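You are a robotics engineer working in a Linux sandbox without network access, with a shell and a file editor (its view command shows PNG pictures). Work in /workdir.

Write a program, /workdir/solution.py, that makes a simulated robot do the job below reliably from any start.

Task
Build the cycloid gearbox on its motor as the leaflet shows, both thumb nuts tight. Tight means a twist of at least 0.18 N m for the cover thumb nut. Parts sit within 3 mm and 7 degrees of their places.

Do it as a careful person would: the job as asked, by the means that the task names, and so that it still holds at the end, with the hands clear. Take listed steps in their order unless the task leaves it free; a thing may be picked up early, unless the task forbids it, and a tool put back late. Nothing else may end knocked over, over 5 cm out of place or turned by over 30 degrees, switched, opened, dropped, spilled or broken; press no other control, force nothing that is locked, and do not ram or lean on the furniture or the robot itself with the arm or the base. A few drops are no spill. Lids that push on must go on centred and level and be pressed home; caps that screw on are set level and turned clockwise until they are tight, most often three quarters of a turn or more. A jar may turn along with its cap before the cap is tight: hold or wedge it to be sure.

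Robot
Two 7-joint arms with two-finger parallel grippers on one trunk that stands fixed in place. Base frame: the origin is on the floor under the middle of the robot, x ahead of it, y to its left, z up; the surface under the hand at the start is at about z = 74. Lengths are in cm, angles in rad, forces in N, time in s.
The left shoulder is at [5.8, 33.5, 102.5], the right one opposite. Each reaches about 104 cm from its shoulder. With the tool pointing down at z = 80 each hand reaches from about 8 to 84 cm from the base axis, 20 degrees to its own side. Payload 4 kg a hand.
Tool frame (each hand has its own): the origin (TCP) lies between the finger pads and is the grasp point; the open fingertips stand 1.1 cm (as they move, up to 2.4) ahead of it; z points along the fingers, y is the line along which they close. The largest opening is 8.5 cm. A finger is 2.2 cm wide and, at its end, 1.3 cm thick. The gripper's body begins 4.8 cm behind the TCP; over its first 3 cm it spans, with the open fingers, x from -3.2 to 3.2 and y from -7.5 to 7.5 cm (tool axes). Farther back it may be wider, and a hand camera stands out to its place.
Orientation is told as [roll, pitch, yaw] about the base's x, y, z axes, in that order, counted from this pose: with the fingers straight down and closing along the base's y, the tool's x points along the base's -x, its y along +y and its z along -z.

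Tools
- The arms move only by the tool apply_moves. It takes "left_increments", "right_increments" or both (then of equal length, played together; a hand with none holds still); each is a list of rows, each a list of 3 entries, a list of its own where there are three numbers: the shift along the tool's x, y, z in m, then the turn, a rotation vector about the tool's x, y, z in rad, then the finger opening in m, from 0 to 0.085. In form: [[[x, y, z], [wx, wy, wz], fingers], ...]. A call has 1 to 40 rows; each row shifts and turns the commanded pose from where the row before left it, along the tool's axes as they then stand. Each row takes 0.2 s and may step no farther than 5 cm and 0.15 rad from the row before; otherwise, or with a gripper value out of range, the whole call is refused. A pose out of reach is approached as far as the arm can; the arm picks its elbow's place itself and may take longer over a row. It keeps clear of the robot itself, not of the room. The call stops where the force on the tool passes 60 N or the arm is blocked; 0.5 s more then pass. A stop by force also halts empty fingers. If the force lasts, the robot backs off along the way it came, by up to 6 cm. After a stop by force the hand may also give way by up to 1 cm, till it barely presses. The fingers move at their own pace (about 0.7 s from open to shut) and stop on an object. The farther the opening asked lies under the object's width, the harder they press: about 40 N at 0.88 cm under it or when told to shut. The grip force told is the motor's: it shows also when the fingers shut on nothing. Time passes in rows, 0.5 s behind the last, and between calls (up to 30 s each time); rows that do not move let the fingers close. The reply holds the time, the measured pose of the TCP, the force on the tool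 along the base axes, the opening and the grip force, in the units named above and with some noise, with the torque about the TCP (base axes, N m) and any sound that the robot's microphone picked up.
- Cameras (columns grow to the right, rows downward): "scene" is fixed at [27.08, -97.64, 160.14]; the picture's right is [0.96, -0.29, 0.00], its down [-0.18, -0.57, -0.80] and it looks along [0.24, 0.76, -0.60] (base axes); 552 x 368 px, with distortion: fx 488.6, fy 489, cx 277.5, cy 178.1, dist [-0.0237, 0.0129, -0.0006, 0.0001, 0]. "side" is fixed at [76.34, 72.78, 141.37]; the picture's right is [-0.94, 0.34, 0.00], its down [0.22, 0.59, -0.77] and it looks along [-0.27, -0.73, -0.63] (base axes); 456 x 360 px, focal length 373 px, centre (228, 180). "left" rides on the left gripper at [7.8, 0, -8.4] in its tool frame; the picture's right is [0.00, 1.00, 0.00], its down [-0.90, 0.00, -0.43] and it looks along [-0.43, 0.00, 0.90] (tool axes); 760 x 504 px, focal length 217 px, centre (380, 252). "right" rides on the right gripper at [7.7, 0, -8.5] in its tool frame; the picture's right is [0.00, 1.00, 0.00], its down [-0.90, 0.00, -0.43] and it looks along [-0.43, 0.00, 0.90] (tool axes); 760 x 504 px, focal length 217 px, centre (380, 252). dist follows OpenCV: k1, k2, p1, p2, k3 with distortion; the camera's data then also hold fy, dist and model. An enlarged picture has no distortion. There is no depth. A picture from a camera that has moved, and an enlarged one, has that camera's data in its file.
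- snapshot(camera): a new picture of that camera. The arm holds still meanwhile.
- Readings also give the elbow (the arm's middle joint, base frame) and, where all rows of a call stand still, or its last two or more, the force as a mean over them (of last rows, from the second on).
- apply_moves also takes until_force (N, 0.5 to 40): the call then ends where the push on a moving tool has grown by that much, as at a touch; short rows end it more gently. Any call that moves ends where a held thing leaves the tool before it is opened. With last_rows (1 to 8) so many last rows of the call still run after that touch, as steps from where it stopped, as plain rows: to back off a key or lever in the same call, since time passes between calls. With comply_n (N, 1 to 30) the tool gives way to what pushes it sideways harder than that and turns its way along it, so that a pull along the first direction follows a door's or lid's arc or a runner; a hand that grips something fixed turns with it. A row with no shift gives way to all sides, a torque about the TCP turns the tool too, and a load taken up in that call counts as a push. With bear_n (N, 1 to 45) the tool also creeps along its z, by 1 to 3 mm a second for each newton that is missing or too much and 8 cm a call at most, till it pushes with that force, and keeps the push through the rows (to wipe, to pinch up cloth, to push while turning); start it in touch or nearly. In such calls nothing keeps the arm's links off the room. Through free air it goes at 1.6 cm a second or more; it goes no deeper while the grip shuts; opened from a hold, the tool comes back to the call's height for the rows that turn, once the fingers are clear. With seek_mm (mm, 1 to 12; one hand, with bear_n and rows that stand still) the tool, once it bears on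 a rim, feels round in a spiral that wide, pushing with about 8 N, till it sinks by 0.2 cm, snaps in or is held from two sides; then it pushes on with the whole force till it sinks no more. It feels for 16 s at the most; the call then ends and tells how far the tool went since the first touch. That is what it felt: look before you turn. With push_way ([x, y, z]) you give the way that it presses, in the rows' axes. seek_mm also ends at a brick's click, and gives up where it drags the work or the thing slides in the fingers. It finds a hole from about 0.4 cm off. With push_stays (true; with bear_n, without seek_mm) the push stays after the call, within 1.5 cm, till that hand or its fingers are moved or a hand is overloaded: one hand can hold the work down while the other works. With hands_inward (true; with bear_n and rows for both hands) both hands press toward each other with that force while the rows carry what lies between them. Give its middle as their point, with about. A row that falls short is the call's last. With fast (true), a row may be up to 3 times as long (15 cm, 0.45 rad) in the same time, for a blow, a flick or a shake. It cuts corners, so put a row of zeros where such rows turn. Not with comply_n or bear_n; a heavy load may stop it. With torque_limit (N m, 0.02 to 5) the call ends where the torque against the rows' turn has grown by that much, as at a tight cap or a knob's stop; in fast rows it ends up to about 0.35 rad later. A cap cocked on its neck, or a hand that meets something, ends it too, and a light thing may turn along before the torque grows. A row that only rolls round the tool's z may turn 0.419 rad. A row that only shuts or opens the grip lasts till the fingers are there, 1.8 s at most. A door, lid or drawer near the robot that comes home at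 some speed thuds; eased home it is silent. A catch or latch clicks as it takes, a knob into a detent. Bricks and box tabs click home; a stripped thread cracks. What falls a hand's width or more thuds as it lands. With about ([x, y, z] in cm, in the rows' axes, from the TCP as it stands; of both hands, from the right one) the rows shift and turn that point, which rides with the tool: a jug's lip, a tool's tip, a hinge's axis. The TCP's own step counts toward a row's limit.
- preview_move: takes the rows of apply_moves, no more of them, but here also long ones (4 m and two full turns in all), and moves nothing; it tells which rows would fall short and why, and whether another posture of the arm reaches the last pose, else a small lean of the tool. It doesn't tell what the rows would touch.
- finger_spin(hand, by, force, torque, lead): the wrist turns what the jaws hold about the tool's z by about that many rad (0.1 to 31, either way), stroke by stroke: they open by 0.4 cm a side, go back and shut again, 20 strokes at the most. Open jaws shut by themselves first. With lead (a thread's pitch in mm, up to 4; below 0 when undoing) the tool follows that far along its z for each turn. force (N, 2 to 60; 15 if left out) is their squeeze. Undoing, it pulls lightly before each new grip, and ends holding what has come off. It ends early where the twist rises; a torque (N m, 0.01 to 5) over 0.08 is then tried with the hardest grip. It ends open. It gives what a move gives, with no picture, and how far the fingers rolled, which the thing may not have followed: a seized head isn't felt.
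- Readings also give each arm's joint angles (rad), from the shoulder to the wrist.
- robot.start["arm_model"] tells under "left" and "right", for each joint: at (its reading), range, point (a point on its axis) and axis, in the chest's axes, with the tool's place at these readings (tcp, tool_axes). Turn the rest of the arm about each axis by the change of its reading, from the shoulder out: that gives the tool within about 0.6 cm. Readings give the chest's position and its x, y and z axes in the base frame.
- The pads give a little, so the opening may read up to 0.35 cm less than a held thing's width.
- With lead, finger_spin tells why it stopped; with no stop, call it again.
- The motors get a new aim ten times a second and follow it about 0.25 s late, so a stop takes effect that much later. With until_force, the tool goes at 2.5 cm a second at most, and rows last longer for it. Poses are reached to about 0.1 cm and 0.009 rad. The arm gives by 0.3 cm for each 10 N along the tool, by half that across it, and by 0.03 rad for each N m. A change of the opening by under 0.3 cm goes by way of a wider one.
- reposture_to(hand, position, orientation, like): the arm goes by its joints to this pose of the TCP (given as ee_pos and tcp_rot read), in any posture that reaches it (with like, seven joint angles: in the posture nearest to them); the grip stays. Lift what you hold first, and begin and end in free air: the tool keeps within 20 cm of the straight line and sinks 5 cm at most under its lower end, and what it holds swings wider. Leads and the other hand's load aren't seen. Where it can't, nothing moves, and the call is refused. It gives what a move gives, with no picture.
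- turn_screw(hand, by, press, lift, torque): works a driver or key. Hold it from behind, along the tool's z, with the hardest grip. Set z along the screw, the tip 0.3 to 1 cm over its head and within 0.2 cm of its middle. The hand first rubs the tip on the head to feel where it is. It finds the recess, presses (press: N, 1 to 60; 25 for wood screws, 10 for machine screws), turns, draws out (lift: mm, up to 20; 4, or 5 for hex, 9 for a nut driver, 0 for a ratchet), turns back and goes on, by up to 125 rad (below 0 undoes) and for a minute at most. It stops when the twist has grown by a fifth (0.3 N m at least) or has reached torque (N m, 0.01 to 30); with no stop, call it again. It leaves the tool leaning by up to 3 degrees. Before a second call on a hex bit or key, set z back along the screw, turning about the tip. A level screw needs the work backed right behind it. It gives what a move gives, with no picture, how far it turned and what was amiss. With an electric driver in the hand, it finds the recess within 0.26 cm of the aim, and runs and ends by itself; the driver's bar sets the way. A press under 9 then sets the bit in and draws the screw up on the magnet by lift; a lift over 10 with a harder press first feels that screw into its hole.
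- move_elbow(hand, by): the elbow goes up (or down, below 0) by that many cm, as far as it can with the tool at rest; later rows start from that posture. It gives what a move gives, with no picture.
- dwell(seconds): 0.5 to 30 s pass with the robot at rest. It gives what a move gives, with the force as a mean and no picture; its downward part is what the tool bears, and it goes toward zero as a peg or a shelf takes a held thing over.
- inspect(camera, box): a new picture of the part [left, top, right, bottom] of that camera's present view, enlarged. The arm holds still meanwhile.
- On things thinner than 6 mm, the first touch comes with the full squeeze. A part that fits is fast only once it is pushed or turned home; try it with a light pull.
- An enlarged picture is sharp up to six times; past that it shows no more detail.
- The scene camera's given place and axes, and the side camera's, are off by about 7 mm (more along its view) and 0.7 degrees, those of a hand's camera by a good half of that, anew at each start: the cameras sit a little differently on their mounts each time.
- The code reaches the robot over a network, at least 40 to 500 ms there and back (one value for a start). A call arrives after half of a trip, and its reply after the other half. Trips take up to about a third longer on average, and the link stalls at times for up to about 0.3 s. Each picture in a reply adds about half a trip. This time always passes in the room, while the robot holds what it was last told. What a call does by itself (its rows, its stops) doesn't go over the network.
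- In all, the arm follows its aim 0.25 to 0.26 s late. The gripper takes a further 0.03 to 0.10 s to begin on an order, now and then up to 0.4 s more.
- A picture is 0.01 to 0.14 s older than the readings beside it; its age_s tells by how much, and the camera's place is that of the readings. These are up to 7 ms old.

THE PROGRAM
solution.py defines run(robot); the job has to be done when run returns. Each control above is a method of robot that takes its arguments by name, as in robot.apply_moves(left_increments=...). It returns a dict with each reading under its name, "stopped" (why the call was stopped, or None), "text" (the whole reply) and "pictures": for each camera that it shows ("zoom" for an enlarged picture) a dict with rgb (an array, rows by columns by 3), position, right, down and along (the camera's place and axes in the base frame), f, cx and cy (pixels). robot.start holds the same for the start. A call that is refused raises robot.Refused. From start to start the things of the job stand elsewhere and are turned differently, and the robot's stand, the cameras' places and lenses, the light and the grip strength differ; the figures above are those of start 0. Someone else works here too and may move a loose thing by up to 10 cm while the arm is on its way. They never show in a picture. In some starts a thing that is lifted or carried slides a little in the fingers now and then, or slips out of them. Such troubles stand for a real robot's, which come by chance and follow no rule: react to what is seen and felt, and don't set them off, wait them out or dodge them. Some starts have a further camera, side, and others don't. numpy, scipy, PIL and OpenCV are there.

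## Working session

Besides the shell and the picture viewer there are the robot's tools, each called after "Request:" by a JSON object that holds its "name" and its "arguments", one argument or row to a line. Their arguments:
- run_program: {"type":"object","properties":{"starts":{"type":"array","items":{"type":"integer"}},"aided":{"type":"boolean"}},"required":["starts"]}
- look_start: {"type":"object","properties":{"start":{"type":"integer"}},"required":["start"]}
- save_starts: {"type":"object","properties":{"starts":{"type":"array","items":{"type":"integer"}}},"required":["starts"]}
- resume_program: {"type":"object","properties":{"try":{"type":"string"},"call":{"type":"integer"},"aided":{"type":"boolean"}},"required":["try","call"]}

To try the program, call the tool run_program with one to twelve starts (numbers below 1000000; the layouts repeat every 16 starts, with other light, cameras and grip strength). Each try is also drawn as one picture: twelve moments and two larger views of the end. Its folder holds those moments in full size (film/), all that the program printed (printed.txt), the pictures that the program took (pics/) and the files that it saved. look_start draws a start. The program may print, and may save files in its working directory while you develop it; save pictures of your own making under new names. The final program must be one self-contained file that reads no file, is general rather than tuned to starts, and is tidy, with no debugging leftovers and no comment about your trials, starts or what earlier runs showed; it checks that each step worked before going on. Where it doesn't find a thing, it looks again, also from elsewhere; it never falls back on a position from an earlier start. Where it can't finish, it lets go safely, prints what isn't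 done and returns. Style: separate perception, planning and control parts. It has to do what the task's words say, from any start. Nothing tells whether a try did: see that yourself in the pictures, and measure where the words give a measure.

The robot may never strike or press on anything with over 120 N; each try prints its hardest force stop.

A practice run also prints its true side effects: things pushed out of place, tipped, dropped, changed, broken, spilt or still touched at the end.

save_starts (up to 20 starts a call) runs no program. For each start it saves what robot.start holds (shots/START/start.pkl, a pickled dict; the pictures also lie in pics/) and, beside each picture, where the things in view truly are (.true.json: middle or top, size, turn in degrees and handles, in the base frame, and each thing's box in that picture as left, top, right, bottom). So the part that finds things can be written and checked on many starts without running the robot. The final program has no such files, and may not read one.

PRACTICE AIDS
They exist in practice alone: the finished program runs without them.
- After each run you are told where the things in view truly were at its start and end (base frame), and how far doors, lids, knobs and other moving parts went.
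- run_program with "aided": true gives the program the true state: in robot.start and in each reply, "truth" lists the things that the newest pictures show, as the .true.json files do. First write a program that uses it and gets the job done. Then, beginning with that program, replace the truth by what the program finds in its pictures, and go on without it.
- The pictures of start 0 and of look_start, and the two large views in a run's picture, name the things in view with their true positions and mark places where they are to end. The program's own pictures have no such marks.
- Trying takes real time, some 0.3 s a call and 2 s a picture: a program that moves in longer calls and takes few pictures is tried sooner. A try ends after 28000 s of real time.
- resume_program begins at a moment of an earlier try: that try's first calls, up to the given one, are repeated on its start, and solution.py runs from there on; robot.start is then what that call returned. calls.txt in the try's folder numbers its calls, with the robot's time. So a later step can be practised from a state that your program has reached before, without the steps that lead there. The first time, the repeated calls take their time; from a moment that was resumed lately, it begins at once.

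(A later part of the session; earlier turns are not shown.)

```bash
cd /workdir && cat src/a_geometry.py src/g_control.py src/e_reach.py dbg.py probe.py
```

```text
"""Builds the cycloid gearbox on its motor, in the order of the leaflet.

Lengths are in cm, angles in rad, forces in N. A pose is a 4 x 4 matrix in the base frame.
The file has five parts: geometry, perception, planning, control and the job itself.
"""
import collections
import functools
import itertools

import cv2
import numpy as np
from scipy.ndimage import map_coordinates
from scipy.optimize import least_squares
from scipy.spatial.transform import Rotation

# ======================================================================================
# Geometry
# ======================================================================================

TAU = 2 * np.pi
UP = np.array([0.0, 0.0, 1.0])
FINGERS_DOWN = np.diag([-1.0, 1.0, -1.0])


def pose(position=(0, 0, 0), rotation=np.eye(3)):
    matrix = np.eye(4)
    matrix[:3, :3] = rotation
    matrix[:3, 3] = position
    return matrix


def turn(vector):
    return Rotation.from_rotvec(vector).as_matrix()


def turn_vector(rotation):
    return Rotation.from_matrix(rotation).as_rotvec()


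def upright(position, yaw=0.0):
    return pose(position, turn(yaw * UP))


def shifted(frame, shift):
    return pose(frame[:3, 3] + shift, frame[:3, :3])


def raised(frame, height):
    return shifted(frame, height * UP)


def carry(frame, points):
    return np.asarray(points, float) @ frame[:3, :3].T + frame[:3, 3]


def inverse(frame):
    return np.linalg.inv(frame)


def yaw_of(frame):
    return np.arctan2(frame[1, 0] - frame[0, 1], frame[0, 0] + frame[1, 1])


def lean_of(frame):
    return np.arccos(np.clip(frame[2, 2], -1, 1))


def wrap(angle, period=TAU):
    return (angle + period / 2) % period - period / 2


def norm(vectors):
    return np.linalg.norm(vectors, axis=-1)


def unit(vectors):
    vectors = np.asarray(vectors, float)
    return vectors / np.maximum(norm(vectors), 1e-12)[..., None]


def distance(one, other):
    """How far two poses lie apart, seen from above."""
    return norm(one[:2, 3] - other[:2, 3])


def heading(angle):
    angle = np.asarray(angle, float)
    return np.stack([np.cos(angle), np.sin(angle), np.zeros_like(angle)], -1)


def ring(radius, count, phase=0.0):
    return radius * heading(phase + np.arange(count) * TAU / count)


# ======================================================================================
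# Control: one hand's moves, grip and camera
# ======================================================================================

LEFT_THE_TOOL = "left the tool"


class Unfinished(Exception):
    """The job cannot go on."""


class Trouble(Exception):
    """A step did not work; the job decides whether to try it again."""


class Lost(Trouble):
    """A thing is not where it should be."""

    def __init__(self, thing, how):
        super().__init__(f"the {thing.kind.name} {how}")
        self.thing = thing


class Hand:
    def __init__(self, robot, side):
        self.robot, self.side = robot, side
        self.reach = Reach(side, robot.start)
        self.take_in(robot.start)
        self.aim = self.tool
        self.grip = min(self.opening, 8.5)
        lens = robot.start["pictures"][side]
        self.lens = {key: lens[key] for key in ("f", "cx", "cy")}
        self.size = np.array(lens["rgb"].shape[1::-1])
        self.camera_on_tool = inverse(self.tool) @ stated_camera(lens)
        self.mount = np.zeros(6)
        self.housing = self.wood_tone = None
        self.held = self.hold = None

    def take_in(self, reply):
        self.reply = reply
        rotation = Rotation.from_euler("xyz", reply[self.side + "_tcp_rot"]).as_matrix()
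        self.tool = pose(reply[self.side + "_ee_pos"], rotation @ FINGERS_DOWN)
        self.force = np.array(reply[self.side + "_contact_force"], float)
        self.opening = reply[self.side + "_opening"]
        self.last_joint = reply[self.side + "_joint angles"][6]
        return reply

    def ask(self, control, **arguments):
        try:
            return getattr(self.robot, control)(**arguments)
        except self.robot.Refused as refusal:
            self.aim = self.tool
            raise Trouble(f"{control} was refused: {refusal}") from None

    def call(self, control, **arguments):
        """Uses a control that moves the hand by itself."""
        reply = self.take_in(self.ask(control, hand=self.side, **arguments))
        self.aim = self.tool
        return reply

    def grips(self, kind):
        return abs(self.opening - kind.width) < 0.55

    def play(self, poses, grip=None, **options):
        """Sends the hand through `poses`, a row each; gives why it stopped, or None."""
        self.grip = self.grip if grip is None else float(np.clip(grip, 0, 8.5))
        for first in range(0, len(poses), 40):
            rows, start = [], self.tool
            for target in poses[first:first + 40]:
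                step = inverse(self.aim) @ target
                rows.append([(step[:3, 3] / 100).tolist(), turn_vector(step[:3, :3]).tolist(), self.grip / 100])
                self.aim = target
            reply = self.take_in(self.ask("apply_moves", **{self.side + "_increments": rows}, **options))
            if reply["stopped"] and 'as much as was asked' not in reply["stopped"]: log('STOP', reply["stopped"], self.opening, self.tool[:3, 3])  # DBG
            if 'sound' in reply['text'] or 'heard' in reply['text']: log('SOUND', reply['text'][-200:])  # DBG
            if reply["stopped"] and "until_force" in options and distance(self.aim, self.tool) < 0.3:
                self.aim = raised(self.aim, self.tool[2, 3] - self.aim[2, 3])
            elif reply["stopped"] or "bear_n" in options:
                self.aim = self.tool
            if self.held and (not self.grips(self.held.kind) or LEFT_THE_TOOL in (reply["stopped"] or "")):
                lost, self.held = self.held, None
                lost.frame = shifted(self.part, (start - self.tool)[:3, 3] / 2)
                raise Lost(lost, "has slipped out of the fingers")
            if reply["stopped"]:
                return reply["stopped"]
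        return None

    def path(self, targets, pace, turn_pace=0.14):
        """Rows to each of `targets` in turn."""
        by_joint = self.reach.middle_yaw(self.aim) - self.reach.sign * self.last_joint
        poses, yaw = [], by_joint + wrap(tool_angles(self.aim)[0] - by_joint)
        for start, end in zip([self.aim, *targets], targets):
            leg, yaw = self.reach.between(start, end, yaw, pace, turn_pace)
            poses += leg
        return poses

    def error(self, target):
        return norm(target[:3, 3] - self.tool[:3, 3]), norm(turn_vector(target[:3, :3] @ self.tool[:3, :3].T))

    def move(self, *targets, grip=None, pace=4.5):
        """Moves through free air, and lets the arm come to rest."""
        for limits in ((0.35, 0.015), (0.8, 0.05)):
            stop = self.play(self.path(targets, pace) + 3 * [targets[-1]], grip)
            if stop and LEFT_THE_TOOL not in stop:
                raise Trouble(f"the {self.side} hand was stopped: {stop}")
            shift, angle = self.error(targets[-1])
            log('    moved', (self.tool - self.aim)[:3, 3], round(angle, 3))  # DBG
            self.aim = self.tool
            if shift < limits[0] and angle < limits[1]:
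                return
            targets = targets if stop else targets[-1:]
        raise Trouble(f"the {self.side} hand fell {shift:.1f} cm and {angle:.2f} rad short")

    def settle(self, target):
        """The joints creep for a while after a move, so it corrects them till the hand stays at `target`."""
        for _ in range(3):
            self.move(target, pace=0.7)
            if distance(self.tool, target) < 0.06:
                return

    def trim(self, target, within=0.07, tries=4):
        """Corrects the last fraction of a millimetre."""
        for _ in range(tries):
            miss = target[:3, 3] - self.tool[:3, 3]
            if norm(miss[:2]) < within and abs(miss[2]) < 0.1:
                break
            self.play([shifted(self.aim, 0.7 * miss)])

    def lower(self, target, force, pace=0.5):
        """Moves gently until it is there or touches something; tells whether it touched."""
        return self.play(self.path([target], pace), until_force=force) is not None

    @property
    def part(self):
        """The pose of what it holds."""
        return self.tool @ inverse(self.hold)

    def tap(self, target, start, end, force=3):
        """Rises to `start` over `target`, and comes down gently to `end`; tells whether it touched."""
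        above = raised(target, start)
        depths = np.cumsum(np.r_[5 * [0.12], 30 * [0.3]])
        rows = [raised(self.aim, above[2, 3] - self.aim[2, 3]), above, above]
        rows += [raised(above, -depth) for depth in depths[depths < start - end]] + [raised(target, end)]
        touched = self.play(rows, until_force=force) is not None
        self.aim = shifted(self.aim, (self.tool - self.aim)[:3, 3] * [0.45, 0.45, 0])
        return touched

    def points(self, opening):
        """The gripper and what it holds, in the tool's frame."""
        load = [carry(inverse(self.hold), self.held.kind.skin[0])] if self.held else []
        return np.vstack([gripper_points(round(opening, 1)), gripper_points(round(self.opening, 1))] + load)

    def set_grip(self, opening):
        self.play([self.aim], opening)

    def view_from(self, tool):
        """The camera's whole view, without a picture, with the hand at `tool`."""
        camera = tool @ self.camera_on_tool
        picture = dict(self.lens, rgb=np.empty((*self.size[::-1], 0)), position=camera[:3, 3],
                       right=camera[:3, 0], down=camera[:3, 1], along=camera[:3, 2])
        return View(picture, self.mount, tool)

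    def picture(self, middle, zoom):
        half = self.size / (2 * zoom)
        middle = np.clip(middle, half, self.size - half)
        box = [float(edge) for edge in (*(middle - half), *(middle + half))]
        picture = self.ask("inspect", camera=self.side, box=box)["pictures"]["zoom"]
        return View(picture, self.mount, stated_camera(picture) @ inverse(self.camera_on_tool))

    def look(self, points):
        """An enlarged picture that just holds `points`."""
        pixels = self.view_from(self.tool).project(np.reshape(points, (-1, 3)))
        low, high = pixels.min(0), pixels.max(0)
        zoom = np.clip(np.min(self.size / np.maximum(high - low, 1)), 1, 6)
        return self.picture((low + high) / 2, zoom)


# ======================================================================================
# Planning: what an arm reaches, and where the hand has room
# ======================================================================================

SIDES = {"right": -1, "left": 1}
WRIST_TO_TCP = 31.0
ARM_SPAN = 71.3


def tool_pose(position, yaw=0.0, tilt=(0, 0, 0)):
    """Fingers down, turned by `yaw` about the vertical, then tilted by the turn vector `tilt`."""
    return pose(position, turn(tilt) @ turn(yaw * UP) @ FINGERS_DOWN)


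def tool_angles(tool):
    axis = np.cross(-UP, tool[:3, 2])
    tilt = unit(axis) * np.arccos(np.clip(-tool[2, 2], -1, 1))
    return yaw_of(turn(-tilt) @ tool[:3, :3] @ FINGERS_DOWN), tilt


def tilt_toward(direction, angle):
    """The tilt that makes the fingers point toward the level `direction`."""
    return angle * unit(np.cross(direction, UP))


class Reach:
    """The poses that one arm can take with its elbow up."""

    def __init__(self, side, start):
        self.sign = SIDES[side]
        chest = pose(start["chest position"], np.array(start["chest axes"]).T)
        self.shoulder = carry(chest, start["arm_model"][side]["point"][1])

    def wrist(self, tool):
        return tool[:3, 3] - WRIST_TO_TCP * tool[:3, 2] - self.shoulder

    def bearing(self, point):
        return np.arctan2(*(point - self.shoulder)[1::-1])

    def middle_yaw(self, tool):
        """The hand's yaw with the last joint in the middle of its range."""
        return np.arctan2(*self.wrist(tool)[1::-1]) + self.sign * 3.0

    def roll(self, tool):
        """About how far the last joint is from the middle of its range."""
        return wrap(tool_angles(tool)[0] - self.middle_yaw(tool))

    def allows(self, tool, roll_limit=2.65):
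        wrist = self.wrist(tool)
        span = norm(wrist)
        if not 30 < span < ARM_SPAN or abs(self.roll(tool)) > roll_limit:
            return False
        sag = np.arccos(np.clip((span ** 2 + 31.4 ** 2 - 42.1 ** 2) / (2 * span * 31.4), -1, 1))
        forearm = turn(sag * unit(np.cross(UP, wrist))) @ unit(wrist)
        return forearm @ tool[:3, 2] > np.cos(1.85)

    def drawn_in(self, tool):
        """`tool`, drawn toward the shoulder as far as it must be to lie within reach."""
        wrist = self.wrist(tool)
        excess = norm(wrist[:2]) - np.sqrt(max((ARM_SPAN - 0.1) ** 2 - wrist[2] ** 2, 1.0))
        return shifted(tool, -max(0.0, excess) * unit(wrist * [1, 1, 0]))

    def vantages(self, point, spot, rolls=(0.0,), lean=(0, 0, 0)):
        """Poses within reach that have `point` at `spot` of the tool's frame; the least tilted first."""
        bearing = self.bearing(point)
        for tilt, roll in itertools.product(np.arange(0, 0.8, 0.05), rolls):
            tool = tool_pose((0, 0, 0), bearing + 3.0 * self.sign + roll, lean + tilt_toward(heading(bearing), tilt))
            tool = shifted(tool, point - carry(tool, spot))
            if self.allows(tool):
                yield tool

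    def between(self, start, end, yaw, pace, turn_pace=0.14):
        """Poses from `start`, where the hand's yaw is `yaw`, to `end`; and its yaw there.

        The hand rolls the way round that the last joint has room for."""
        tilt, (new_yaw, new_tilt) = tool_angles(start)[1], tool_angles(end)
        if abs(wrap(new_yaw - yaw)) < 0.2:
            new_yaw = yaw + wrap(new_yaw - yaw)
        else:
            new_yaw = self.middle_yaw(end) + self.roll(end)
        shift = end[:3, 3] - start[:3, 3]
        swing = np.hypot(new_yaw - yaw, norm(new_tilt - tilt)) * (1 + 0.3 * max(norm(tilt), norm(new_tilt)))
        count = max(1, int(np.ceil(max(norm(shift) / pace, swing / turn_pace))))
        return [tool_pose(start[:3, 3] + part * shift, yaw + part * (new_yaw - yaw), tilt + part * (new_tilt - tilt))
                for part in np.arange(1, count + 1) / count], new_yaw


import pickle, time as _time
_N=[0]
_pic=Hand.picture
def _picture(self,middle,zoom):
    v=_pic(self,middle,zoom);_N[0]+=1
    import sys
    who=[];f=sys._getframe(1)
    while f and len(who)<4:
        if f.f_code.co_name not in('look','_picture'): who.append(f.f_code.co_name)
        f=f.f_back
    v.n=_N[0]
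    ok,buf=cv2.imencode('.png',v.rgb)
    c=v.stated
    pickle.dump(dict(png=buf,f=v.focal,cx=v.centre[0]+.5,cy=v.centre[1]+.5,position=c[:3,3],right=c[:3,0],down=c[:3,1],along=c[:3,2],mount=self.mount,tool=v.tool,opening=self.opening,side=self.side,who=who,housing=self.housing,clock=self.reply['clock']),open('v%03d.pkl'%_N[0],'wb'))
    return v
Hand.picture=_picture
np.set_printoptions(suppress=True,precision=3,linewidth=160)
_C=[0]
_LOG=open('log.txt','w')
def log(*a):
    print(f'[{_C[0]}]',*a,file=_LOG,flush=True)
class Counted:
    def __init__(s,r): s._r=r;s.start=r.start;s.Refused=r.Refused
    def __getattr__(s,n):
        f=getattr(s._r,n)
        def g(**k):
            _C[0]+=1;r=f(**k)
            if n=='inspect': _T[:]=[r.get('truth',[])]
            if 'truth' in r and _C[0]>55:
                t=[x for x in truth_of(r,('cam','disc'))]
                if t and t!=_L[0]: _L[0]=t;log('      truth',n,t)
            if n not in('inspect',):
                open('replies.txt','a').write(f"[{_C[0]}] {n} {({a:(b if 'incr' not in a else len(b)) for a,b in k.items()})}\n{r['text']}\n")
            return r
        return g
_T=[[]];_L=[None]
def _things():
    t=_T[0];return t.get('things',[]) if isinstance(t,dict) else t
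def dbg_held(hand,found):
    k=hand.held.kind;mid=carry(found,[0,0,k.height/2])
    c=[x for x in _things() if norm(np.array(x['centre'])-mid)<1.5 and k.name.split()[0] in x['name']]
    if c: log('      theld',np.round(hand.tool[:3,:3].T@(np.array(c[0]['centre'])-mid),2),'tilt',c[0]['tilt'],round(np.degrees(lean_of(found)),1))
def dbg_all():
    log('      all',[(x['name'][:6],x['centre'],x['yaw'],x['tilt']) for x in _things() if x['tilt']>3 or x['centre'][2]<76.5])
_T0=_time.time()
def dbg_bench(b): return dict(table=b.table,housing=b.housing,rack=b.rack,margin=b.margin.astype(np.float16),clutter=b.clutter.astype(np.float16),loose=[(t.kind.name,t.frame) for t in b.loose],fitted=[(t.kind.name,t.frame) for t in b.fitted])
def dbg_wide(job,tops,kind):
    log('wide',_N[0],kind.name,[p.round(1) for t in tops for p in job.bench.strays(t,kind)],'true',[(x['centre'],x['tilt'],x['yaw']) for x in _things() if kind.name.split()[0] in x['name'] and not(kind is ROLLER and x['tilt']<3 and x['centre'][2] in(76.9,81.5))])
    pickle.dump(dict(n=_N[0],kind=kind.name,truth=_things(),**dbg_bench(job.bench)),open(f'wide{_N[0]:03d}.pkl','wb'))
def dbg_locate(job,views,kind,middle,radius,score,frame,wood):
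    b=job.bench;key=kind.name.split()[-1] if kind not in CAMS+DISCS else kind.name.split()[0]
    mid=None if frame is None else carry(frame,[0,0,kind.height/2])
    c=sorted([x for x in _things() if key in x['name'] and (key!='cover' or 'nut' not in x['name'])],key=lambda x:norm(np.array(x['centre'])-(middle if mid is None else mid)))[:1]
    log('locate',[v.n for v in views],kind.name,'at',middle.round(1),f'{score:.2f}',None if mid is None else (mid.round(2),round(np.degrees(lean_of(frame)))),'true',[(x['centre'],x['tilt']) for x in c])
    pickle.dump(dict(n=[v.n for v in views],kind=kind.name,middle=middle,radius=radius,score=score,frame=frame,truth=_things(),wood=wood,**dbg_bench(b)),open(f'loc{views[0].n:03d}.pkl','wb'))
def truth_of(r,names=('cam','disc')):
    t=r.get('truth',[]);t=t.get('things',[]) if isinstance(t,dict) else t
    return [(x['name'][:6],x['centre'],x['yaw'],x['tilt']) for x in t if any(n in x['name'] for n in names) and x['centre'][2]>79.5]
_run=run
def run(robot):
    try: _run(Counted(robot))
    except Exception:
        import traceback;log(traceback.format_exc());raise
```

```bash
cd /workdir && cat src/b_shapes.py
```

```text
# ======================================================================================
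# The kit: sizes and shapes. A part's frame lies under its middle, z up.
# ======================================================================================

TABLE_HEIGHT = 74.0
ECCENTRICITY = 0.2
LOBE_PITCH = TAU / 7
ROLLER_RING = 3.3
PIN_RING = 1.84
POST_OFFSET = 6.4
PLATE_HEIGHT = 6.2
POST_TOP = 3.75
STUD_TOP = 5.35
SHAFT_TOP = 3.0
ROLLER_LENGTH = 4.6
ROLLER_DEPTH = 1.0
BOARD_TOP = 0.8
RACK_TOP = 1.8
RACK_FLOOR = 0.6
RACK_SLOTS = np.array([[x, y, RACK_FLOOR] for x in (-6.3, -2.1, 2.1, 6.3) for y in (-2.5, 2.5)])


def finger_tip(opening):
    """How far the fingertips stand ahead of the TCP."""
    return np.sqrt(5.7 ** 2 - (opening / 2 - 0.55) ** 2) - 3.3


class Shape:
    """The edges by which a thing is recognised, and the cylinders of it that hide edges."""

    def __init__(self, middle):
        self.middle = np.array([0, 0, middle], float)
        self.loops, self.shafts, self.solids = [], [], []

    def loop(self, points, outward, slopes=(0, 90), polar=0, skyline=False):
        """A level edge between two faces that slope toward `outward` by `slopes` degrees.

        `polar` is 1 where the outward side is the brighter one, -1 where it is the darker.
        A `skyline` edge counts only where it stands against the background."""
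        faces = [np.sin(a) * outward + np.cos(a) * UP for a in np.radians(slopes)]
        self.loops.append((points, outward, faces, polar, skyline))
        return self

    def rim(self, radius, height, slopes=(0, 90), polar=0, at=(0, 0), count=None, skyline=False):
        outward = ring(1.0, count or int(np.clip(40 * radius, 16, 64)))
        return self.loop(radius * outward + [at[0], at[1], height], outward, slopes, polar, skyline)

    def hole(self, radius, height, polar=1, at=(0, 0), count=None):
        return self.rim(radius, height, (0, -90), polar, at, count)

    def contour(self, points, height, slopes=(0, 90), polar=0):
        """A closed edge through `points`, which run anticlockwise."""
        along = unit(np.roll(points, -1, 0) - np.roll(points, 1, 0))
        return self.loop(points + height * UP, np.cross(along, UP), slopes, polar)

    def solid(self, radius, low, high, at=(0, 0)):
        self.solids.append((np.array(at[:2], float), radius, low, high))
        return self

    def shaft(self, radius, low, high, at=(0, 0), count=10):
        """A cylinder that is recognised by its two sides."""
        self.shafts.append((np.array([at[0], at[1], 0.0]), radius, np.linspace(low, high, count)))
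        return self

    def hides(self, points, eye):
        hidden = np.zeros(len(points), bool)
        rays = eye - points
        for at, radius, low, high in self.solids:
            rise = np.where(np.abs(rays[:, 2]) < 1e-6, 1e-6, rays[:, 2])
            ends = np.sort(np.clip((np.array([low + 0.02, high - 0.02]) - points[:, 2:]) / rise[:, None], 0, 1))
            start, run = points[:, :2] - at, rays[:, :2]
            nearest = np.clip(-np.sum(start * run, 1) / np.maximum(np.sum(run * run, 1), 1e-9), *ends.T)
            hidden |= (ends[:, 1] > ends[:, 0]) & (norm(start + nearest[:, None] * run) < radius - 0.02)
        return hidden

    def edges_from(self, eye):
        """Points, tangents, outward sides, polarities and edge numbers that face `eye`."""
        found = []
        for points, outward, faces, polar, skyline in self.loops:
            facing = np.sum(np.array(faces) * unit(eye - points), -1)
            seen = (facing.max(0) > 0.08) & ((facing.min(0) < 0.05) | (not skyline))
            found.append((points[seen], np.cross(UP, outward[seen]), outward[seen], np.full(seen.sum(), polar)))
        for at, radius, heights in self.shafts:
            offset = (eye - at)[:2]
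            half = np.arccos(min(1.0, radius / max(norm(offset), 1e-6)))
            outward = np.repeat(heading(np.arctan2(offset[1], offset[0]) + np.array([-half, half])), len(heights), 0)
            points = at + radius * outward + np.tile(heights, 2)[:, None] * UP
            found.append((points, np.tile(UP, (len(points), 1)), outward, np.zeros(len(points), int)))
        groups = np.concatenate([np.full(len(item[0]), k) for k, item in enumerate(found)])
        columns = [np.concatenate(column) for column in zip(*found)] + [groups]
        seen = ~self.hides(columns[0], eye)
        return [column[seen] for column in columns]


def cam_shape(bore):
    """The flat of the bore, and the black mark beside it, lie toward +x."""
    shape = Shape(1.2).solid(1.1, 0, 1.1)
    shape.rim(0.985, 1.2, (0, 45)).rim(1.1, 1.06, (45, 90)).rim(1.33, 0.1, (0, 90))
    arc = heading(np.linspace(0.9, TAU - 0.9, 20))
    shape.loop(0.47 * arc + [bore, 0, 1.2], arc, (0, -90), 0)
    mark = np.array([1.06 * bore + 0.54, 0, 1.21])
    for outward, half, across, count in ((0, 0.09, 0.2, 12), (np.pi, 0.09, 0.2, 12),
                                         (np.pi / 2, 0.24, 0.04, 4), (-np.pi / 2, 0.24, 0.04, 4)):
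        line = np.linspace(-across, across, count)[:, None] * heading(outward + np.pi / 2)
        shape.loop(mark + half * heading(outward) + line, np.tile(heading(outward), (count, 1)), (0, 0), 1)
    return shape


def disc_shape(lobe_at_hole):
    """One of the seven holes lies toward +x."""
    angles = np.arange(126) * TAU / 126
    sign = 1 if lobe_at_hole else -1
    path = ROLLER_RING * heading(angles) + sign * ECCENTRICITY * heading(8 * angles)
    along = unit(np.roll(path, -1, 0) - np.roll(path, 1, 0))
    shape = Shape(1.0).contour(path - 0.545 * np.cross(along, UP), 1.0).hole(1.13, 1.0, 0)
    for at in ring(PIN_RING, 7):
        shape.hole(0.45, 1.0, 0, at)
    return shape


def rhombus(end, side):
    """The outline of the housing's plate and of the cover: long along x."""
    slope = np.arccos((side - end) / POST_OFFSET)
    tip = np.array([POST_OFFSET, 0, 0])
    quarter = np.vstack([tip + end * heading(np.linspace(0, slope, 5)[:-1] + slope / 8),
                         np.linspace(tip + end * heading(slope), side * heading(slope), 14)[1:-1],
                         side * heading(np.linspace(slope, np.pi / 2, 8)[:-1])])
    half = np.vstack([quarter, quarter[::-1] * [-1, 1, 1]])
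    return np.vstack([half, -half])


def housing_shape(outline=False):
    """Its frame lies on the plate at the motor's shaft; x points along the posts, as the shaft's flat does."""
    shape = Shape(0.0).solid(0.45, 0, SHAFT_TOP)
    if outline:
        shape.contour(rhombus(1.2, 4.3), 0.0)
    for at in ring(ROLLER_RING, 8):
        shape.hole(0.53, 0.0, 1, at, 24)
    for side in (-1, 1):
        shape.solid(0.85, 0, POST_TOP, (side * POST_OFFSET, 0)).solid(0.35, 0, STUD_TOP, (side * POST_OFFSET, 0))
    return shape


def cover_shape():
    shape = Shape(0.7).solid(2.2, 0, 1.8).contour(rhombus(1.2, 4.3), 0.7).rim(2.2, 1.8).hole(1.28, 1.8, 0)
    for side in (-1, 1):
        shape.hole(0.34, 0.7, 0, (side * POST_OFFSET, 0), 24)
    return shape


def flange_shape():
    shape = Shape(2.45).solid(2.39, 2.0, 2.45).solid(0.83, 2.45, 5.65).shaft(0.84, 3.0, 5.5)
    shape.rim(2.39, 2.45).rim(2.39, 2.02, (90, 180)).rim(1.08, 2.65, (0, 90))
    return shape.rim(0.83, 5.66, (45, 90), count=64, skyline=True).rim(0.7, 5.8, (0, 45), count=64, skyline=True)


def flange_pins():
    """One of the seven pins lies toward +x; from above, only the tips of the nearest ones show."""
    shape = Shape(1.0).solid(2.45, 1.95, 2.5)
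    for at in ring(PIN_RING, 7):
        shape.shaft(0.2, 0.15, 1.9, at, 36).rim(0.19, 0.08, (90, 150), at=at, count=24).solid(0.19, 0.1, 2.0, at)
    return shape


def bearing_shape():
    return Shape(1.0).rim(1.75, 1.0).rim(1.48, 1.0, (0, 0), 1).rim(1.13, 1.0, (0, 0), -1).hole(0.87, 1.0, 0)


def nut_shape():
    return Shape(1.5).rim(1.36, 1.5).rim(0.47, 1.52, (0, 0), -1, count=32).hole(0.32, 1.48, 1, count=24)


def roller_top():
    return Shape(ROLLER_LENGTH).solid(0.5, 0.3, 4.3).rim(0.375, ROLLER_LENGTH, (0, 45), count=32)


def roller_foot():
    return Shape(0.0).solid(0.45, 0.12, 4.5).rim(0.45, 0.12, (90, 135), count=64)


def tumbled_shape(cylinders):
    """The edges of a stack of cylinders (radius, low, high) that may lie any way up."""
    shape = Shape(max(high for _, _, high in cylinders) / 2)
    for radius, low, high in cylinders:
        shape.solid(radius, low, high).rim(radius, high).rim(radius, low, (90, 180))
        if high - low > 0.6:
            shape.shaft(radius, low + 0.15, high - 0.15, count=int(6 * (high - low)))
    return shape


class Kind:
    """A sort of part. `body` lists its cylinders as (x, radius, low, high); it looks the same after a
    turn by `period`. The fingers take it by its `width`, with their tips `tip` over its foot."""

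    def __init__(self, name, colour, shape, body, period, width, tip):
        self.name, self.colour, self.shape, self.body = name, colour, shape, body
        self.period, self.width, self.tip = period, width, tip
        self.height = max(high for _, _, _, high in body)
        self.radius = max(abs(x) + radius for x, radius, _, _ in body)
        self.tumbled, self.most_lean, self.rests = shape, 0.8, ()

    def topples(self, cylinders, most_lean, rests):
        """Marks a part that can fall over; it is stood up again by way of the leans in `rests`."""
        self.tumbled, self.most_lean, self.rests = tumbled_shape(cylinders), most_lean, rests

    def skin(self):
        """Points on the faces of its body, and the normals there."""
        points, normals, outward = [], [], ring(1.0, 16)
        for x, radius, low, high in self.body:
            points += [0.7 * radius * outward + (x, 0, z) for z in (low, high)]
            points += [radius * outward + (x, 0, z) for z in np.linspace(low, high, 5)]
            normals += [np.tile(-UP, (16, 1)), np.tile(UP, (16, 1))] + 5 * [outward]
        return np.vstack(points), np.vstack(normals)

    def resting(self, lean):
        """Its pose when it leans toward +x and touches the level 0, with its middle over the origin."""
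        rotation = turn((0, lean, 0))
        return pose((-np.sin(lean) * self.height / 2, 0, -(self.skin[0] @ rotation[2]).min()), rotation)

    def yaws(self, step):
        """Turns that cover all ways in which it can stand."""
        return np.linspace(0, self.period, max(1, int(round(self.period / step))), endpoint=False)


def rhombus_body(low, high):
    return [(x, 4.3 - 3.1 * abs(x) / POST_OFFSET, low, high) for x in np.linspace(-POST_OFFSET, POST_OFFSET, 7)]


CAM_BODY = [(0, 1.1, 0, 1.2), (0, 1.3, 0, 0.15)]
YELLOW_CAM = Kind("yellow cam", "yellow", cam_shape(-ECCENTRICITY), CAM_BODY, TAU, 2.2, 0.35)
GREEN_CAM = Kind("green cam", "green", cam_shape(ECCENTRICITY), CAM_BODY, TAU, 2.2, 0.35)
ORANGE_DISC = Kind("orange disc", "orange", disc_shape(True), [(0, 2.95, 0, 1)], LOBE_PITCH, 5.6, 0.25)
BLUE_DISC = Kind("blue disc", "blue", disc_shape(False), [(0, 2.95, 0, 1)], LOBE_PITCH, 5.6, 0.25)
ROLLER = Kind("roller", "grey", roller_top(), [(0, 0.5, 0, ROLLER_LENGTH)], 0, 1.0, 3.45)
FLANGE = Kind("flange", "red", flange_shape(), [(0, 2.4, 0, 2.45), (0, 0.85, 2.45, 5.8)], LOBE_PITCH, 1.66, 3.6)
BEARING = Kind("bearing", "grey", bearing_shape(), [(0, 1.75, 0, 1)], 0, 3.5, 0.3)
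COVER = Kind("cover", "grey", cover_shape(), rhombus_body(0, 0.7) + [(0, 2.2, 0.7, 1.8)], np.pi, 4.35, 1.0)
NUT = Kind("thumb nut", "grey", nut_shape(), [(0, 1.4, 0, 1.5)], 0, 2.75, 0.3)
HOUSING = Kind("housing", "grey", housing_shape(True), rhombus_body(-PLATE_HEIGHT, 0) + [(0, 0.4, 0, SHAFT_TOP)]
               + [(x, radius, 0, top) for x in (-POST_OFFSET, POST_OFFSET)
                  for radius, top in ((0.8, POST_TOP), (0.5, STUD_TOP))], np.pi, 0, 0)
FLANGE_PINS, ROLLER_FOOT, NUT_HUB = flange_pins(), roller_foot(), Shape(1.5).rim(0.8, 1.5)
CAMS, DISCS = (YELLOW_CAM, GREEN_CAM), (ORANGE_DISC, BLUE_DISC)
for cam in CAMS:
    cam.topples([(1.1, 0.12, 1.17), (1.33, 0, 0.12)], 2.0, (0.3, 1.78))
ROLLER.topples([(0.5, 0.04, ROLLER_LENGTH - 0.04)], np.pi / 2, (0, np.pi / 2))
FLANGE.topples([(2.39, 2.0, 2.45), (0.84, 2.65, 5.75)], 2.2, (0, 1.41))
NUT.topples([(1.37, 0.3, 1.5), (0.8, 0, 0.3)], np.pi, (0, np.pi / 2))
KIT = [YELLOW_CAM, ORANGE_DISC, GREEN_CAM, BLUE_DISC] + 8 * [ROLLER] + [FLANGE, BEARING, COVER, NUT, NUT]
```

```bash
cd /workdir && cat src/d_survey.py; cat t34.py dev.py ed.py lg.sh
```

```text
# ======================================================================================
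# Perception: finding the things on the bench
# ======================================================================================

HUES = {"green": (-0.98, -0.2), "yellow": (0.04, -1.0), "orange": (0.92, -0.39), "red": (0.94, 0.35),
        "grey": (-0.47, 0.88)}
CLUTTER_SLOPE = 3.5


def has_hue(chroma, colour):
    """Against the wood, blue is a vivid grey."""
    colour = colour if colour in HUES else "grey"
    hue = (chroma @ np.array(list(HUES.values()), np.float32).T).argmax(-1)
    return (hue == list(HUES).index(colour)) & (norm(chroma) > (0.115 if colour == "grey" else 0.2))


class TopView(View):
    """A view as its camera would take it looking straight down, with colours told from the wood's."""

    def __init__(self, view, table, grain=0.1, wood_tone=None, span=42):
        size = np.array(view.rgb.shape[1::-1])
        corners = view.on_level(np.array([[0, 0], [1, 0], [0, 1], [1, 1]]) * size, table)[:, :2]
        low, high = np.maximum(corners.min(0), view.eye[:2] - span), np.minimum(corners.max(0), view.eye[:2] + span)
        x, y = np.meshgrid(np.arange(low[0], high[0], grain), np.arange(high[1], low[1], -grain))
        ground = np.dstack([x, y, np.full_like(x, table)])
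        pixels = view.project(ground)
        shrink = max(view.cm_per_pixel(ground[len(x) // 2, x.shape[1] // 2]), 1e-3) / grain
        super().__init__(dict(rgb=sample(cv2.GaussianBlur(view.rgb, (0, 0), max(0.1, 0.4 / shrink - 0.3)), pixels),
                              f=(view.eye[2] - table) / grain, cx=(view.eye[0] - low[0]) / grain + 0.5,
                              cy=(high[1] - view.eye[1]) / grain + 0.5, position=view.eye,
                              right=[1, 0, 0], down=[0, -1, 0], along=[0, 0, -1]))
        self.table, self.grain, self.valid = table, grain, view.shows(pixels)
        self.wood_tone = self.commonest_tone() if wood_tone is None else wood_tone
        self.colours = self.tones - self.wood_tone
        self.wood = self.valid & (norm(self.colours[..., 1:]) < 0.115) & (self.colours[..., 0] > -0.8)

    def commonest_tone(self):
        seen = self.tones[self.valid][::7]
        tone = np.median(seen, 0)
        for _ in range(3):
            tone = np.median(seen[np.argsort(norm((seen - tone)[:, 1:]))[:len(seen) // 2]], 0)
        return tone

    def shows(self, pixels, border=2):
        spots = np.clip(np.round(pixels).astype(int), 0, np.array(self.valid.shape[::-1]) - 1)
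        return super().shows(pixels, border) & self.valid[spots[..., 1], spots[..., 0]]

    def patches(self, without=()):
        """Each patch that is not wood, nor one of the things in `without`."""
        patches, chroma, covered = [], self.colours[..., 1:], np.zeros(self.valid.shape, np.uint8)
        for thing in without:
            pixels = self.project(carry(thing.frame, thing.kind.skin[0]))
            cv2.fillConvexPoly(covered, cv2.convexHull(np.round(pixels).astype(np.int32)), 1)
        free = self.valid & (cv2.dilate(covered, np.ones((9, 9))) == 0)
        for colour in HUES:
            mask = free & has_hue(chroma, colour)
            count, labels, boxes, middles = cv2.connectedComponentsWithStats(mask.astype(np.uint8))
            for label in np.flatnonzero(boxes[1:, 4] * self.grain ** 2 > 0.15) + 1:
                left, top, width, height, area = boxes[label]
                window = np.s_[max(0, top - 9):top + height + 9, max(0, left - 9):left + width + 9]
                inside = (labels[window] == label).astype(np.uint8)
                around = cv2.dilate(inside, np.ones((17, 17))) > cv2.dilate(inside, np.ones((7, 7)))
                vivid = np.percentile(norm(chroma[window][inside > 0]), 80)
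                patches.append(Patch("blue" if colour == "grey" and vivid > 0.38 else colour, area * self.grain ** 2,
                                     middles[label], self.grain * max(width, height),
                                     self.wood[window][around].mean() if around.any() else 0.0))
        return patches

    def tint(self, kind, frame):
        """The share of a part's upper faces that show in its colour."""
        points, normals = kind.skin
        rise = normals @ frame[2, :3]
        chroma = sample(self.colours, self.project(carry(frame, points[rise > rise.max() - 0.15]))[None])[0, :, 1:]
        least, most = {"grey": (0, 0.55), "blue": (0.38, np.inf)}.get(kind.colour, (0, np.inf))
        return np.mean(has_hue(chroma, kind.colour) & (least < norm(chroma)) & (norm(chroma) < most))


Patch = collections.namedtuple("Patch", "colour area middle length wood")
Sighting = collections.namedtuple("Sighting", "score kind frame")
PATCH_AREAS = {YELLOW_CAM: (2.5, 10), GREEN_CAM: (2.5, 10), ORANGE_DISC: (10, 36), BLUE_DISC: (14, 160),
               FLANGE: (12, 45), BEARING: (6, 16), NUT: (3, 11), COVER: (55, 300), HOUSING: (55, 300)}
STRAY_AREAS = {ROLLER: (0.45, 9), **{kind: (least / 3, 1.5 * most) for kind, (least, most) in PATCH_AREAS.items()}}


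def sightings(top):
    """Tries the shape of each kind on each patch of its colour and size."""
    found = []
    for patch, (kind, (least, most)) in itertools.product(top.patches(), PATCH_AREAS.items()):
        if patch.colour == kind.colour and least < patch.area < most and patch.wood > 0.25:
            foot = top.table + (PLATE_HEIGHT if kind is HOUSING else 0)
            middle = top.on_level(patch.middle, foot + kind.shape.middle[2]) - kind.shape.middle
            frames = [upright(middle, yaw) for yaw in kind.yaws(0.3 / kind.radius)]
            radius = 1.2 + max(0.0, patch.length / 2 - 0.7 * kind.radius) * (kind.radius > 2.5)
            found += [Sighting(score, kind, frame) for score, frame in search(top, kind.shape, frames, radius, 0.1)[:1]
                      if score > (0.62 if kind is BEARING else 0.46)]
    return sorted(found, key=lambda sighting: -sighting.score)


def roller_tops(top, height):
    return [top.on_level(patch.middle, height) for patch in top.patches()
            if patch.colour == "grey" and patch.area < 2.0 and patch.wood > 0.6]


def fit_rack(tops, table):
    """The pose of the rack whose slots lie under most of `tops`, and how many slots those are."""
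    tops, slots = np.reshape(tops, (-1, 3))[:, :2] @ [1, 1j], RACK_SLOTS[:, :2] @ [1, 1j]
    best = None, 0, 0
    for first, second in itertools.permutations(tops, 2):
        for one, other in ((0, 6), (0, 4), (2, 6)):
            spin = (second - first) / (slots[other] - slots[one])
            if abs(abs(spin) - 1) < 0.08:
                gaps = np.abs((slots - slots[one])[:, None] * spin + first - tops)
                near = gaps.min(1) < 0.8
                merit = near.sum() - 0.1 * gaps.min(1)[near].sum()
                if merit > best[2]:
                    best = (slots[near], tops[gaps.argmin(1)[near]]), near.sum(), merit
    if best[0] is None:
        return None, 0
    model, seen = best[0]
    yaw = np.angle(np.sum((seen - seen.mean()) * np.conj(model - model.mean())))
    middle = seen.mean() - model.mean() * np.exp(1j * yaw)
    return upright([middle.real, middle.imag, table], yaw), best[1]


def attitudes(kind):
    """Shapes by which a part is told, each with rotations that cover the ways in which it may have come to lie."""
    spins = [0.0] if kind.rests else kind.yaws(0.13)
    rotations = [turn(lean * axis) @ turn(spin * UP) for lean in np.arange(0, kind.most_lean + 0.01, TAU / 32)
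                 for axis in ring(1.0, max(1, round(32 * np.sin(lean)))) for spin in spins]
    return [(kind.tumbled, rotations)] + [(kind.shape, [np.eye(3)])] * (kind is ROLLER)


def guess_poses(tops, kind, middle, places):
    """For each attitude of a part, the score and the pose at the best of `places` for its middle."""
    extent, radius = middle + ring(max(kind.radius, kind.height), 8), np.abs(places - middle).max() + 2.0
    sliders = [Slider(top, top.project(extent), top.grain, radius, top.grain) for top in tops]
    for shape, rotations in attitudes(kind):
        rise = shape.middle - kind.tumbled.middle
        cells = [slider.cells(top.project(places + rise) - top.project(middle + rise))
                 for top, slider in zip(tops, sliders)]
        for rotation in rotations:
            frame = pose(middle - rotation @ kind.tumbled.middle, rotation)
            outlines = [Outline(top, shape, frame) for top in tops]
            total = sum((slider.scores(outline) / max(len(outline.points), 8))[cell]
                        for slider, outline, cell in zip(sliders, outlines, cells))
            yield total.max(), shape, shifted(frame, places[total.argmax()] - middle)


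def locate(views, wood_tone, kind, middle, radius, room):
    """The score and the pose of a part that lies any way up, about `middle` and where `room` has space for it.

    A pose in which it rests flat is preferred, and one that accounts for more edges."""
    def credit(frame):
        core = carry(frame, np.outer((0.5 if lean_of(frame) < 0.01 else 0.1, 0.5, 0.9), kind.height * UP))
        return room.could_hold(kind, core[None])[0] * min(1.0, 2 * np.mean([top.tint(kind, frame) for top in tops]))

    def rated(shape, frame, handicap):
        strengths = np.concatenate([edge_strengths(top, shape, frame) for top in tops])
        score = credit(frame) * strengths.mean()
        return (score - handicap) * len(strengths) ** 0.25, score, frame

    grain = max(0.08, kind.radius / 30)
    across, upward = np.arange(-radius, radius, grain), np.arange(-2.4, 2.5, 2 * grain)
    places = middle + np.stack(np.meshgrid(across, across, upward), -1).reshape(-1, 3)
    places = places[room.could_hold(kind, places[:, None])]
    tops, fits = [TopView(view, middle[2], grain, wood_tone) for view in views], [(0.0, 0.0, None)]
    guesses = guess_poses(tops, kind, middle, places) if len(places) else []
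    for _, shape, frame in sorted(guesses, key=lambda guess: -guess[0] * credit(guess[2]))[:10]:
        swing = 0.15 * (shape is kind.tumbled)
        frame = refine(views, shape, frame, (0.4, 0.4, 0.4, swing, swing, swing), (0.25, 0.12, 0.06))[0]
        fits.append(rated(shape, frame, 0.08))
        fits += [rated(shape, refine(views, shape, flat, (0.3, 0.3, 0, 0, 0, 0.1), (0.12, 0.06))[0], 0.0)
                 for flat in room.rests_near(kind, frame)]
    return max(fits, key=lambda fit: fit[0])[1:]


class Thing:
    def __init__(self, kind, frame):
        self.kind, self.frame = kind, frame


class Bench:
    """What is known of the bench: the housing, the rack, the loose things and the bare wood."""

    CELL = 0.5
    GRID = np.dstack(np.meshgrid(np.arange(30, 115, CELL), np.arange(-75, 75, CELL), indexing="ij"))

    def __init__(self):
        self.table = TABLE_HEIGHT
        self.housing = self.rack = None
        self.loose, self.fitted, self.bumps = [], [], []
        self.wood = np.zeros(self.GRID.shape[:2], bool)
        self.clutter = np.zeros(self.GRID.shape[:2], np.float32)
        self.margin = np.zeros(self.GRID.shape[:2], np.float32)

    def take_in(self, tops, but=None):
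        """Updates the bench from wide views, for all kinds `but` one."""
        found = sorted((sighting for top in tops for sighting in sightings(top) if sighting.kind is not but),
                       key=lambda sighting: -sighting.score)
        if self.housing is None:
            self.housing = next((sighting.frame for sighting in found if sighting.kind is HOUSING), None)
        if self.rack is None:
            self.find_rack(tops)
        ground = np.dstack([self.GRID, np.full(self.GRID.shape[:2], self.table)])
        for top in tops:
            pixels = top.project(ground)
            self.wood |= top.shows(pixels) & (sample(top.wood.astype(np.float32), pixels) > 0.99)
        seen = []
        for _, kind, frame in found:
            distinct = all(distance(frame, thing.frame) > kind.radius + 0.5 for thing in seen if thing.kind is kind)
            room = KIT.count(kind) - sum(thing.kind is kind for thing in seen + self.fitted)
            if distinct and room > 0 and (self.housing is None or distance(frame, self.housing) > 5.0):
                seen.append(self.note(kind, frame, seen))
        self.map_surroundings()

    def map_surroundings(self):
        """Works out `margin`, the way to the nearest edge of the wood, and `clutter`, the height that
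        foreign things on the bench are taken to have."""
        for thing in self.loose + [Thing(HOUSING, self.housing)] * (self.housing is not None):
            self.wood |= norm(self.GRID - thing.frame[:2, 3]) < thing.kind.radius + 1.0
        _, labels, boxes, _ = cv2.connectedComponentsWithStats((~self.wood).astype(np.uint8), connectivity=4)
        foreign = ~self.wood & (boxes[:, 2:4].max(1) * self.CELL > 12)[labels]
        bare = cv2.morphologyEx((~foreign).astype(np.uint8), cv2.MORPH_OPEN, np.ones((23, 23)))
        _, labels, boxes, _ = cv2.connectedComponentsWithStats(bare, connectivity=4)
        bare[(boxes[:, 4] * self.CELL ** 2 < 300)[labels]] = 0
        self.margin = self.CELL * cv2.distanceTransform(bare, cv2.DIST_L2, 5)
        if bare.any():
            bench = cv2.fillConvexPoly(np.zeros_like(bare), cv2.convexHull(cv2.findNonZero(bare)), 1)
            depth = self.CELL * cv2.distanceTransform(1 - bare, cv2.DIST_L2, 5)
            self.clutter = CLUTTER_SLOPE * np.maximum(depth - self.CELL, 0) * bench

    def note(self, kind, frame, taken):
        """Files a sighting under the thing that it shows, which may be a new one."""
        others = [thing for thing in self.loose if thing.kind is kind and thing not in taken]
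        thing = min(others, key=lambda other: distance(other.frame, frame), default=None)
        unknown = KIT.count(kind) - sum(other.kind is kind for other in self.loose + self.fitted)
        if thing is None or (unknown > 0 and distance(thing.frame, frame) > 3.0):
            thing = Thing(kind, frame)
            self.loose.append(thing)
        thing.frame = frame
        return thing

    def find_rack(self, tops):
        level = self.table + RACK_FLOOR + ROLLER_LENGTH
        rack, count = max((fit_rack(roller_tops(top, level), self.table) for top in tops), key=lambda fit: fit[1])
        if count >= 6:
            self.rack = rack
            self.loose += [Thing(ROLLER, rack @ pose(slot)) for slot in RACK_SLOTS]

    def things(self, without=None):
        """All that is known to be there, with its pose in the base frame."""
        things = [thing for thing in self.loose if thing is not without]
        things += [Thing(thing.kind, self.housing @ thing.frame) for thing in self.fitted if thing is not without]
        return things + [Thing(HOUSING, self.housing)] * (self.housing is not None)

    def neighbour_of(self, thing):
        """The loose thing that crowds `thing` most, if any does."""
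        def gap(other):
            return norm(carry(other.frame, other.kind.skin[0]) - carry(thing.frame, thing.kind.tumbled.middle)).min()

        return min((other for other in self.loose if other is not thing and gap(other) < 5.0), key=gap, default=None)

    def floor_of(self, thing):
        """The height on which a thing stands upright, on the bench or in the rack; None if it does not."""
        floors = self.table + np.array([0, RACK_FLOOR * (thing.kind is ROLLER and distance(thing.frame, self.rack) < 8)])
        gaps = np.abs(thing.frame[2, 3] - floors)
        return floors[gaps.argmin()] if gaps.min() < 0.35 and lean_of(thing.frame) < 0.08 else None

    def strays(self, top, kind):
        """Where a wide view shows patches of the kind's colour that no known thing accounts for."""
        least, most = STRAY_AREAS[kind]
        places = []
        for patch in top.patches([thing for thing in self.things() if thing.kind.colour == kind.colour]):
            if patch.colour == kind.colour and least < patch.area < most:
                low, high = (top.on_level(patch.middle, self.table + z) for z in (2.3, PLATE_HEIGHT + 2.5))
                if patch.wood > 0.25 and self.lookup(self.margin, low[None]) > 1:
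                    places.append(low)
                if kind.colour != "grey" and norm((high - self.housing[:3, 3])[:2]) < 8:
                    places.append(high)
        return places

    def hiding_places(self):
        """Where a part is hard to tell from afar: on the housing, around its foot and on the rack."""
        return [*carry(self.housing, [(x, 0, 2.5) for x in (0, -4.5, 4.5)]),
                *carry(self.housing, [(x, y, 2.5 - PLATE_HEIGHT) for x in (-6, 0, 6) for y in (-5.5, 5.5)]),
                *carry(self.rack, [(x, 0, 2.5) for x in (0, -6, 6)])]

    def lookup(self, layer, points):
        """What one of the maps holds under points."""
        cells = np.moveaxis((points[..., :2] - self.GRID[0, 0]) / self.CELL, -1, 0)
        return map_coordinates(layer, cells, order=1, mode="nearest")

    def missing(self):
        """The names of what has not been seen."""
        known = collections.Counter(thing.kind for thing in self.loose + self.fitted)
        return [kind.name for kind in collections.Counter(KIT) - known] + [HOUSING.name] * (self.housing is None)


from t16 import *
import os
B=load('benches.pkl');K={k.name:k for k in KIT}
def bench_of(d,s):
    b=undump(B[s%16]);b.map_surroundings()
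    b.table,b.housing,b.rack=d['table'],d['housing'],d['rack']
    b.loose=[Thing(K.get(n,ROLLER),f) for n,f in d['loose']];b.fitted=[Thing(K[n],f) for n,f in d['fitted']]
    if 'margin' in d: b.margin=d['margin'].astype(np.float32);b.clutter=d['clutter'].astype(np.float32)
    return b
def relocate(r,n):
    d=load(f'runs/{r}/loc{n:03d}.pkl');s=int(r.split('start')[1]);b=bench_of(d,s);kind=K[d['kind']];views=[V(r,k) for k in d['n']]
    if 'wood' not in d:
        k=1 if views[0].d['side']=='right' else 5;d['wood']=TopView(V(r,k),74).wood_tone
    t0=time.time();sc,f=locate(views,d['wood'],kind,d['middle'],d['radius'],Room(b))
    key=kind.name.split()[-1] if kind not in CAMS+DISCS else kind.name.split()[0]
    mid=d['middle'] if f is None else carry(f,[0,0,kind.height/2])
    c=sorted([x for x in d['truth'] if key in x['name'] and (key!='cover' or 'nut' not in x['name'])],key=lambda x:norm(np.array(x['centre'])-mid))[:1]
    print(r,n,kind.name,f"was {d['score']:.2f} now {sc:.2f}",mid.round(2),None if f is None else round(np.degrees(lean_of(f))),[(x['centre'],x['tilt']) for x in c],f'{time.time()-t0:.0f}s',flush=True)
    return d,views,kind,f,b
if __name__=='__main__':
    r=sys.argv[1]
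    for n in [int(x) for x in sys.argv[2:]] or sorted(int(f[-7:-4]) for f in glob.glob(f'runs/{r}/loc*.pkl')): relocate(r,n)
import glob,pickle,json,sys
exec(''.join(open(f).read() for f in sorted(glob.glob('/workdir/src/[a-h]_*.py'))))
from mos import mos
np.set_printoptions(suppress=True,precision=3,linewidth=160)
def load(f): return pickle.load(open(f,'rb'))
def overlay(v,items,s=2,crop=True,pad=25,size=None):
    im=cv2.resize(v.rgb[:,:,::-1],None,fx=s,fy=s,interpolation=cv2.INTER_CUBIC);al=[]
    for it in items:
        o=Outline(v,*it);al.append(o.pixels)
        for u in o.pixels: cv2.circle(im,(int(round((u[0]+.5)*s-.5)),int(round((u[1]+.5)*s-.5))),1,(255,0,255),-1)
    al=np.vstack(al)
    if crop and len(al):
        a=np.maximum((al.min(0)-pad)*s,0).astype(int);b=((al.max(0)+pad)*s).astype(int);im=im[a[1]:b[1],a[0]:b[0]]
    if size: k=size/max(im.shape[:2]);im=cv2.resize(im,None,fx=k,fy=k,interpolation=cv2.INTER_AREA)
    return im
def V(run,n):
    d=load(glob.glob(f'/workdir/runs/{run}{"" if "start" in run else "*"}/v{n:03d}.pkl')[0]);d['rgb']=cv2.imdecode(d['png'],cv2.IMREAD_UNCHANGED)
    v=View(d,d['mount'],d['tool']);v.d=d;return v
def truth(start):
    T={}
    for f in glob.glob(f'/workdir/shots/{start%16}/pics/*.true.json'):
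        for t in json.load(open(f))['things']: T[(t['name'],tuple(t['centre']))]=t
    return list(T.values())
def sub(f,a,b,n=1):
    f='/workdir/src/'+f if '/' not in f else f
    s=open(f).read();assert a in s,(f,a);open(f,'w').write(s.replace(a,b,n))
def between(f,a,b,new):
    f='/workdir/src/'+f if '/' not in f else f
    s=open(f).read();i=s.index(a);j=s.index(b,i+1) if b else len(s);open(f,'w').write(s[:i]+new+s[j:])
#!/bin/bash
sed 's/np.float64//g; s/array//g; s/  */ /g' runs/$1/log.txt | cut -c1-260
```

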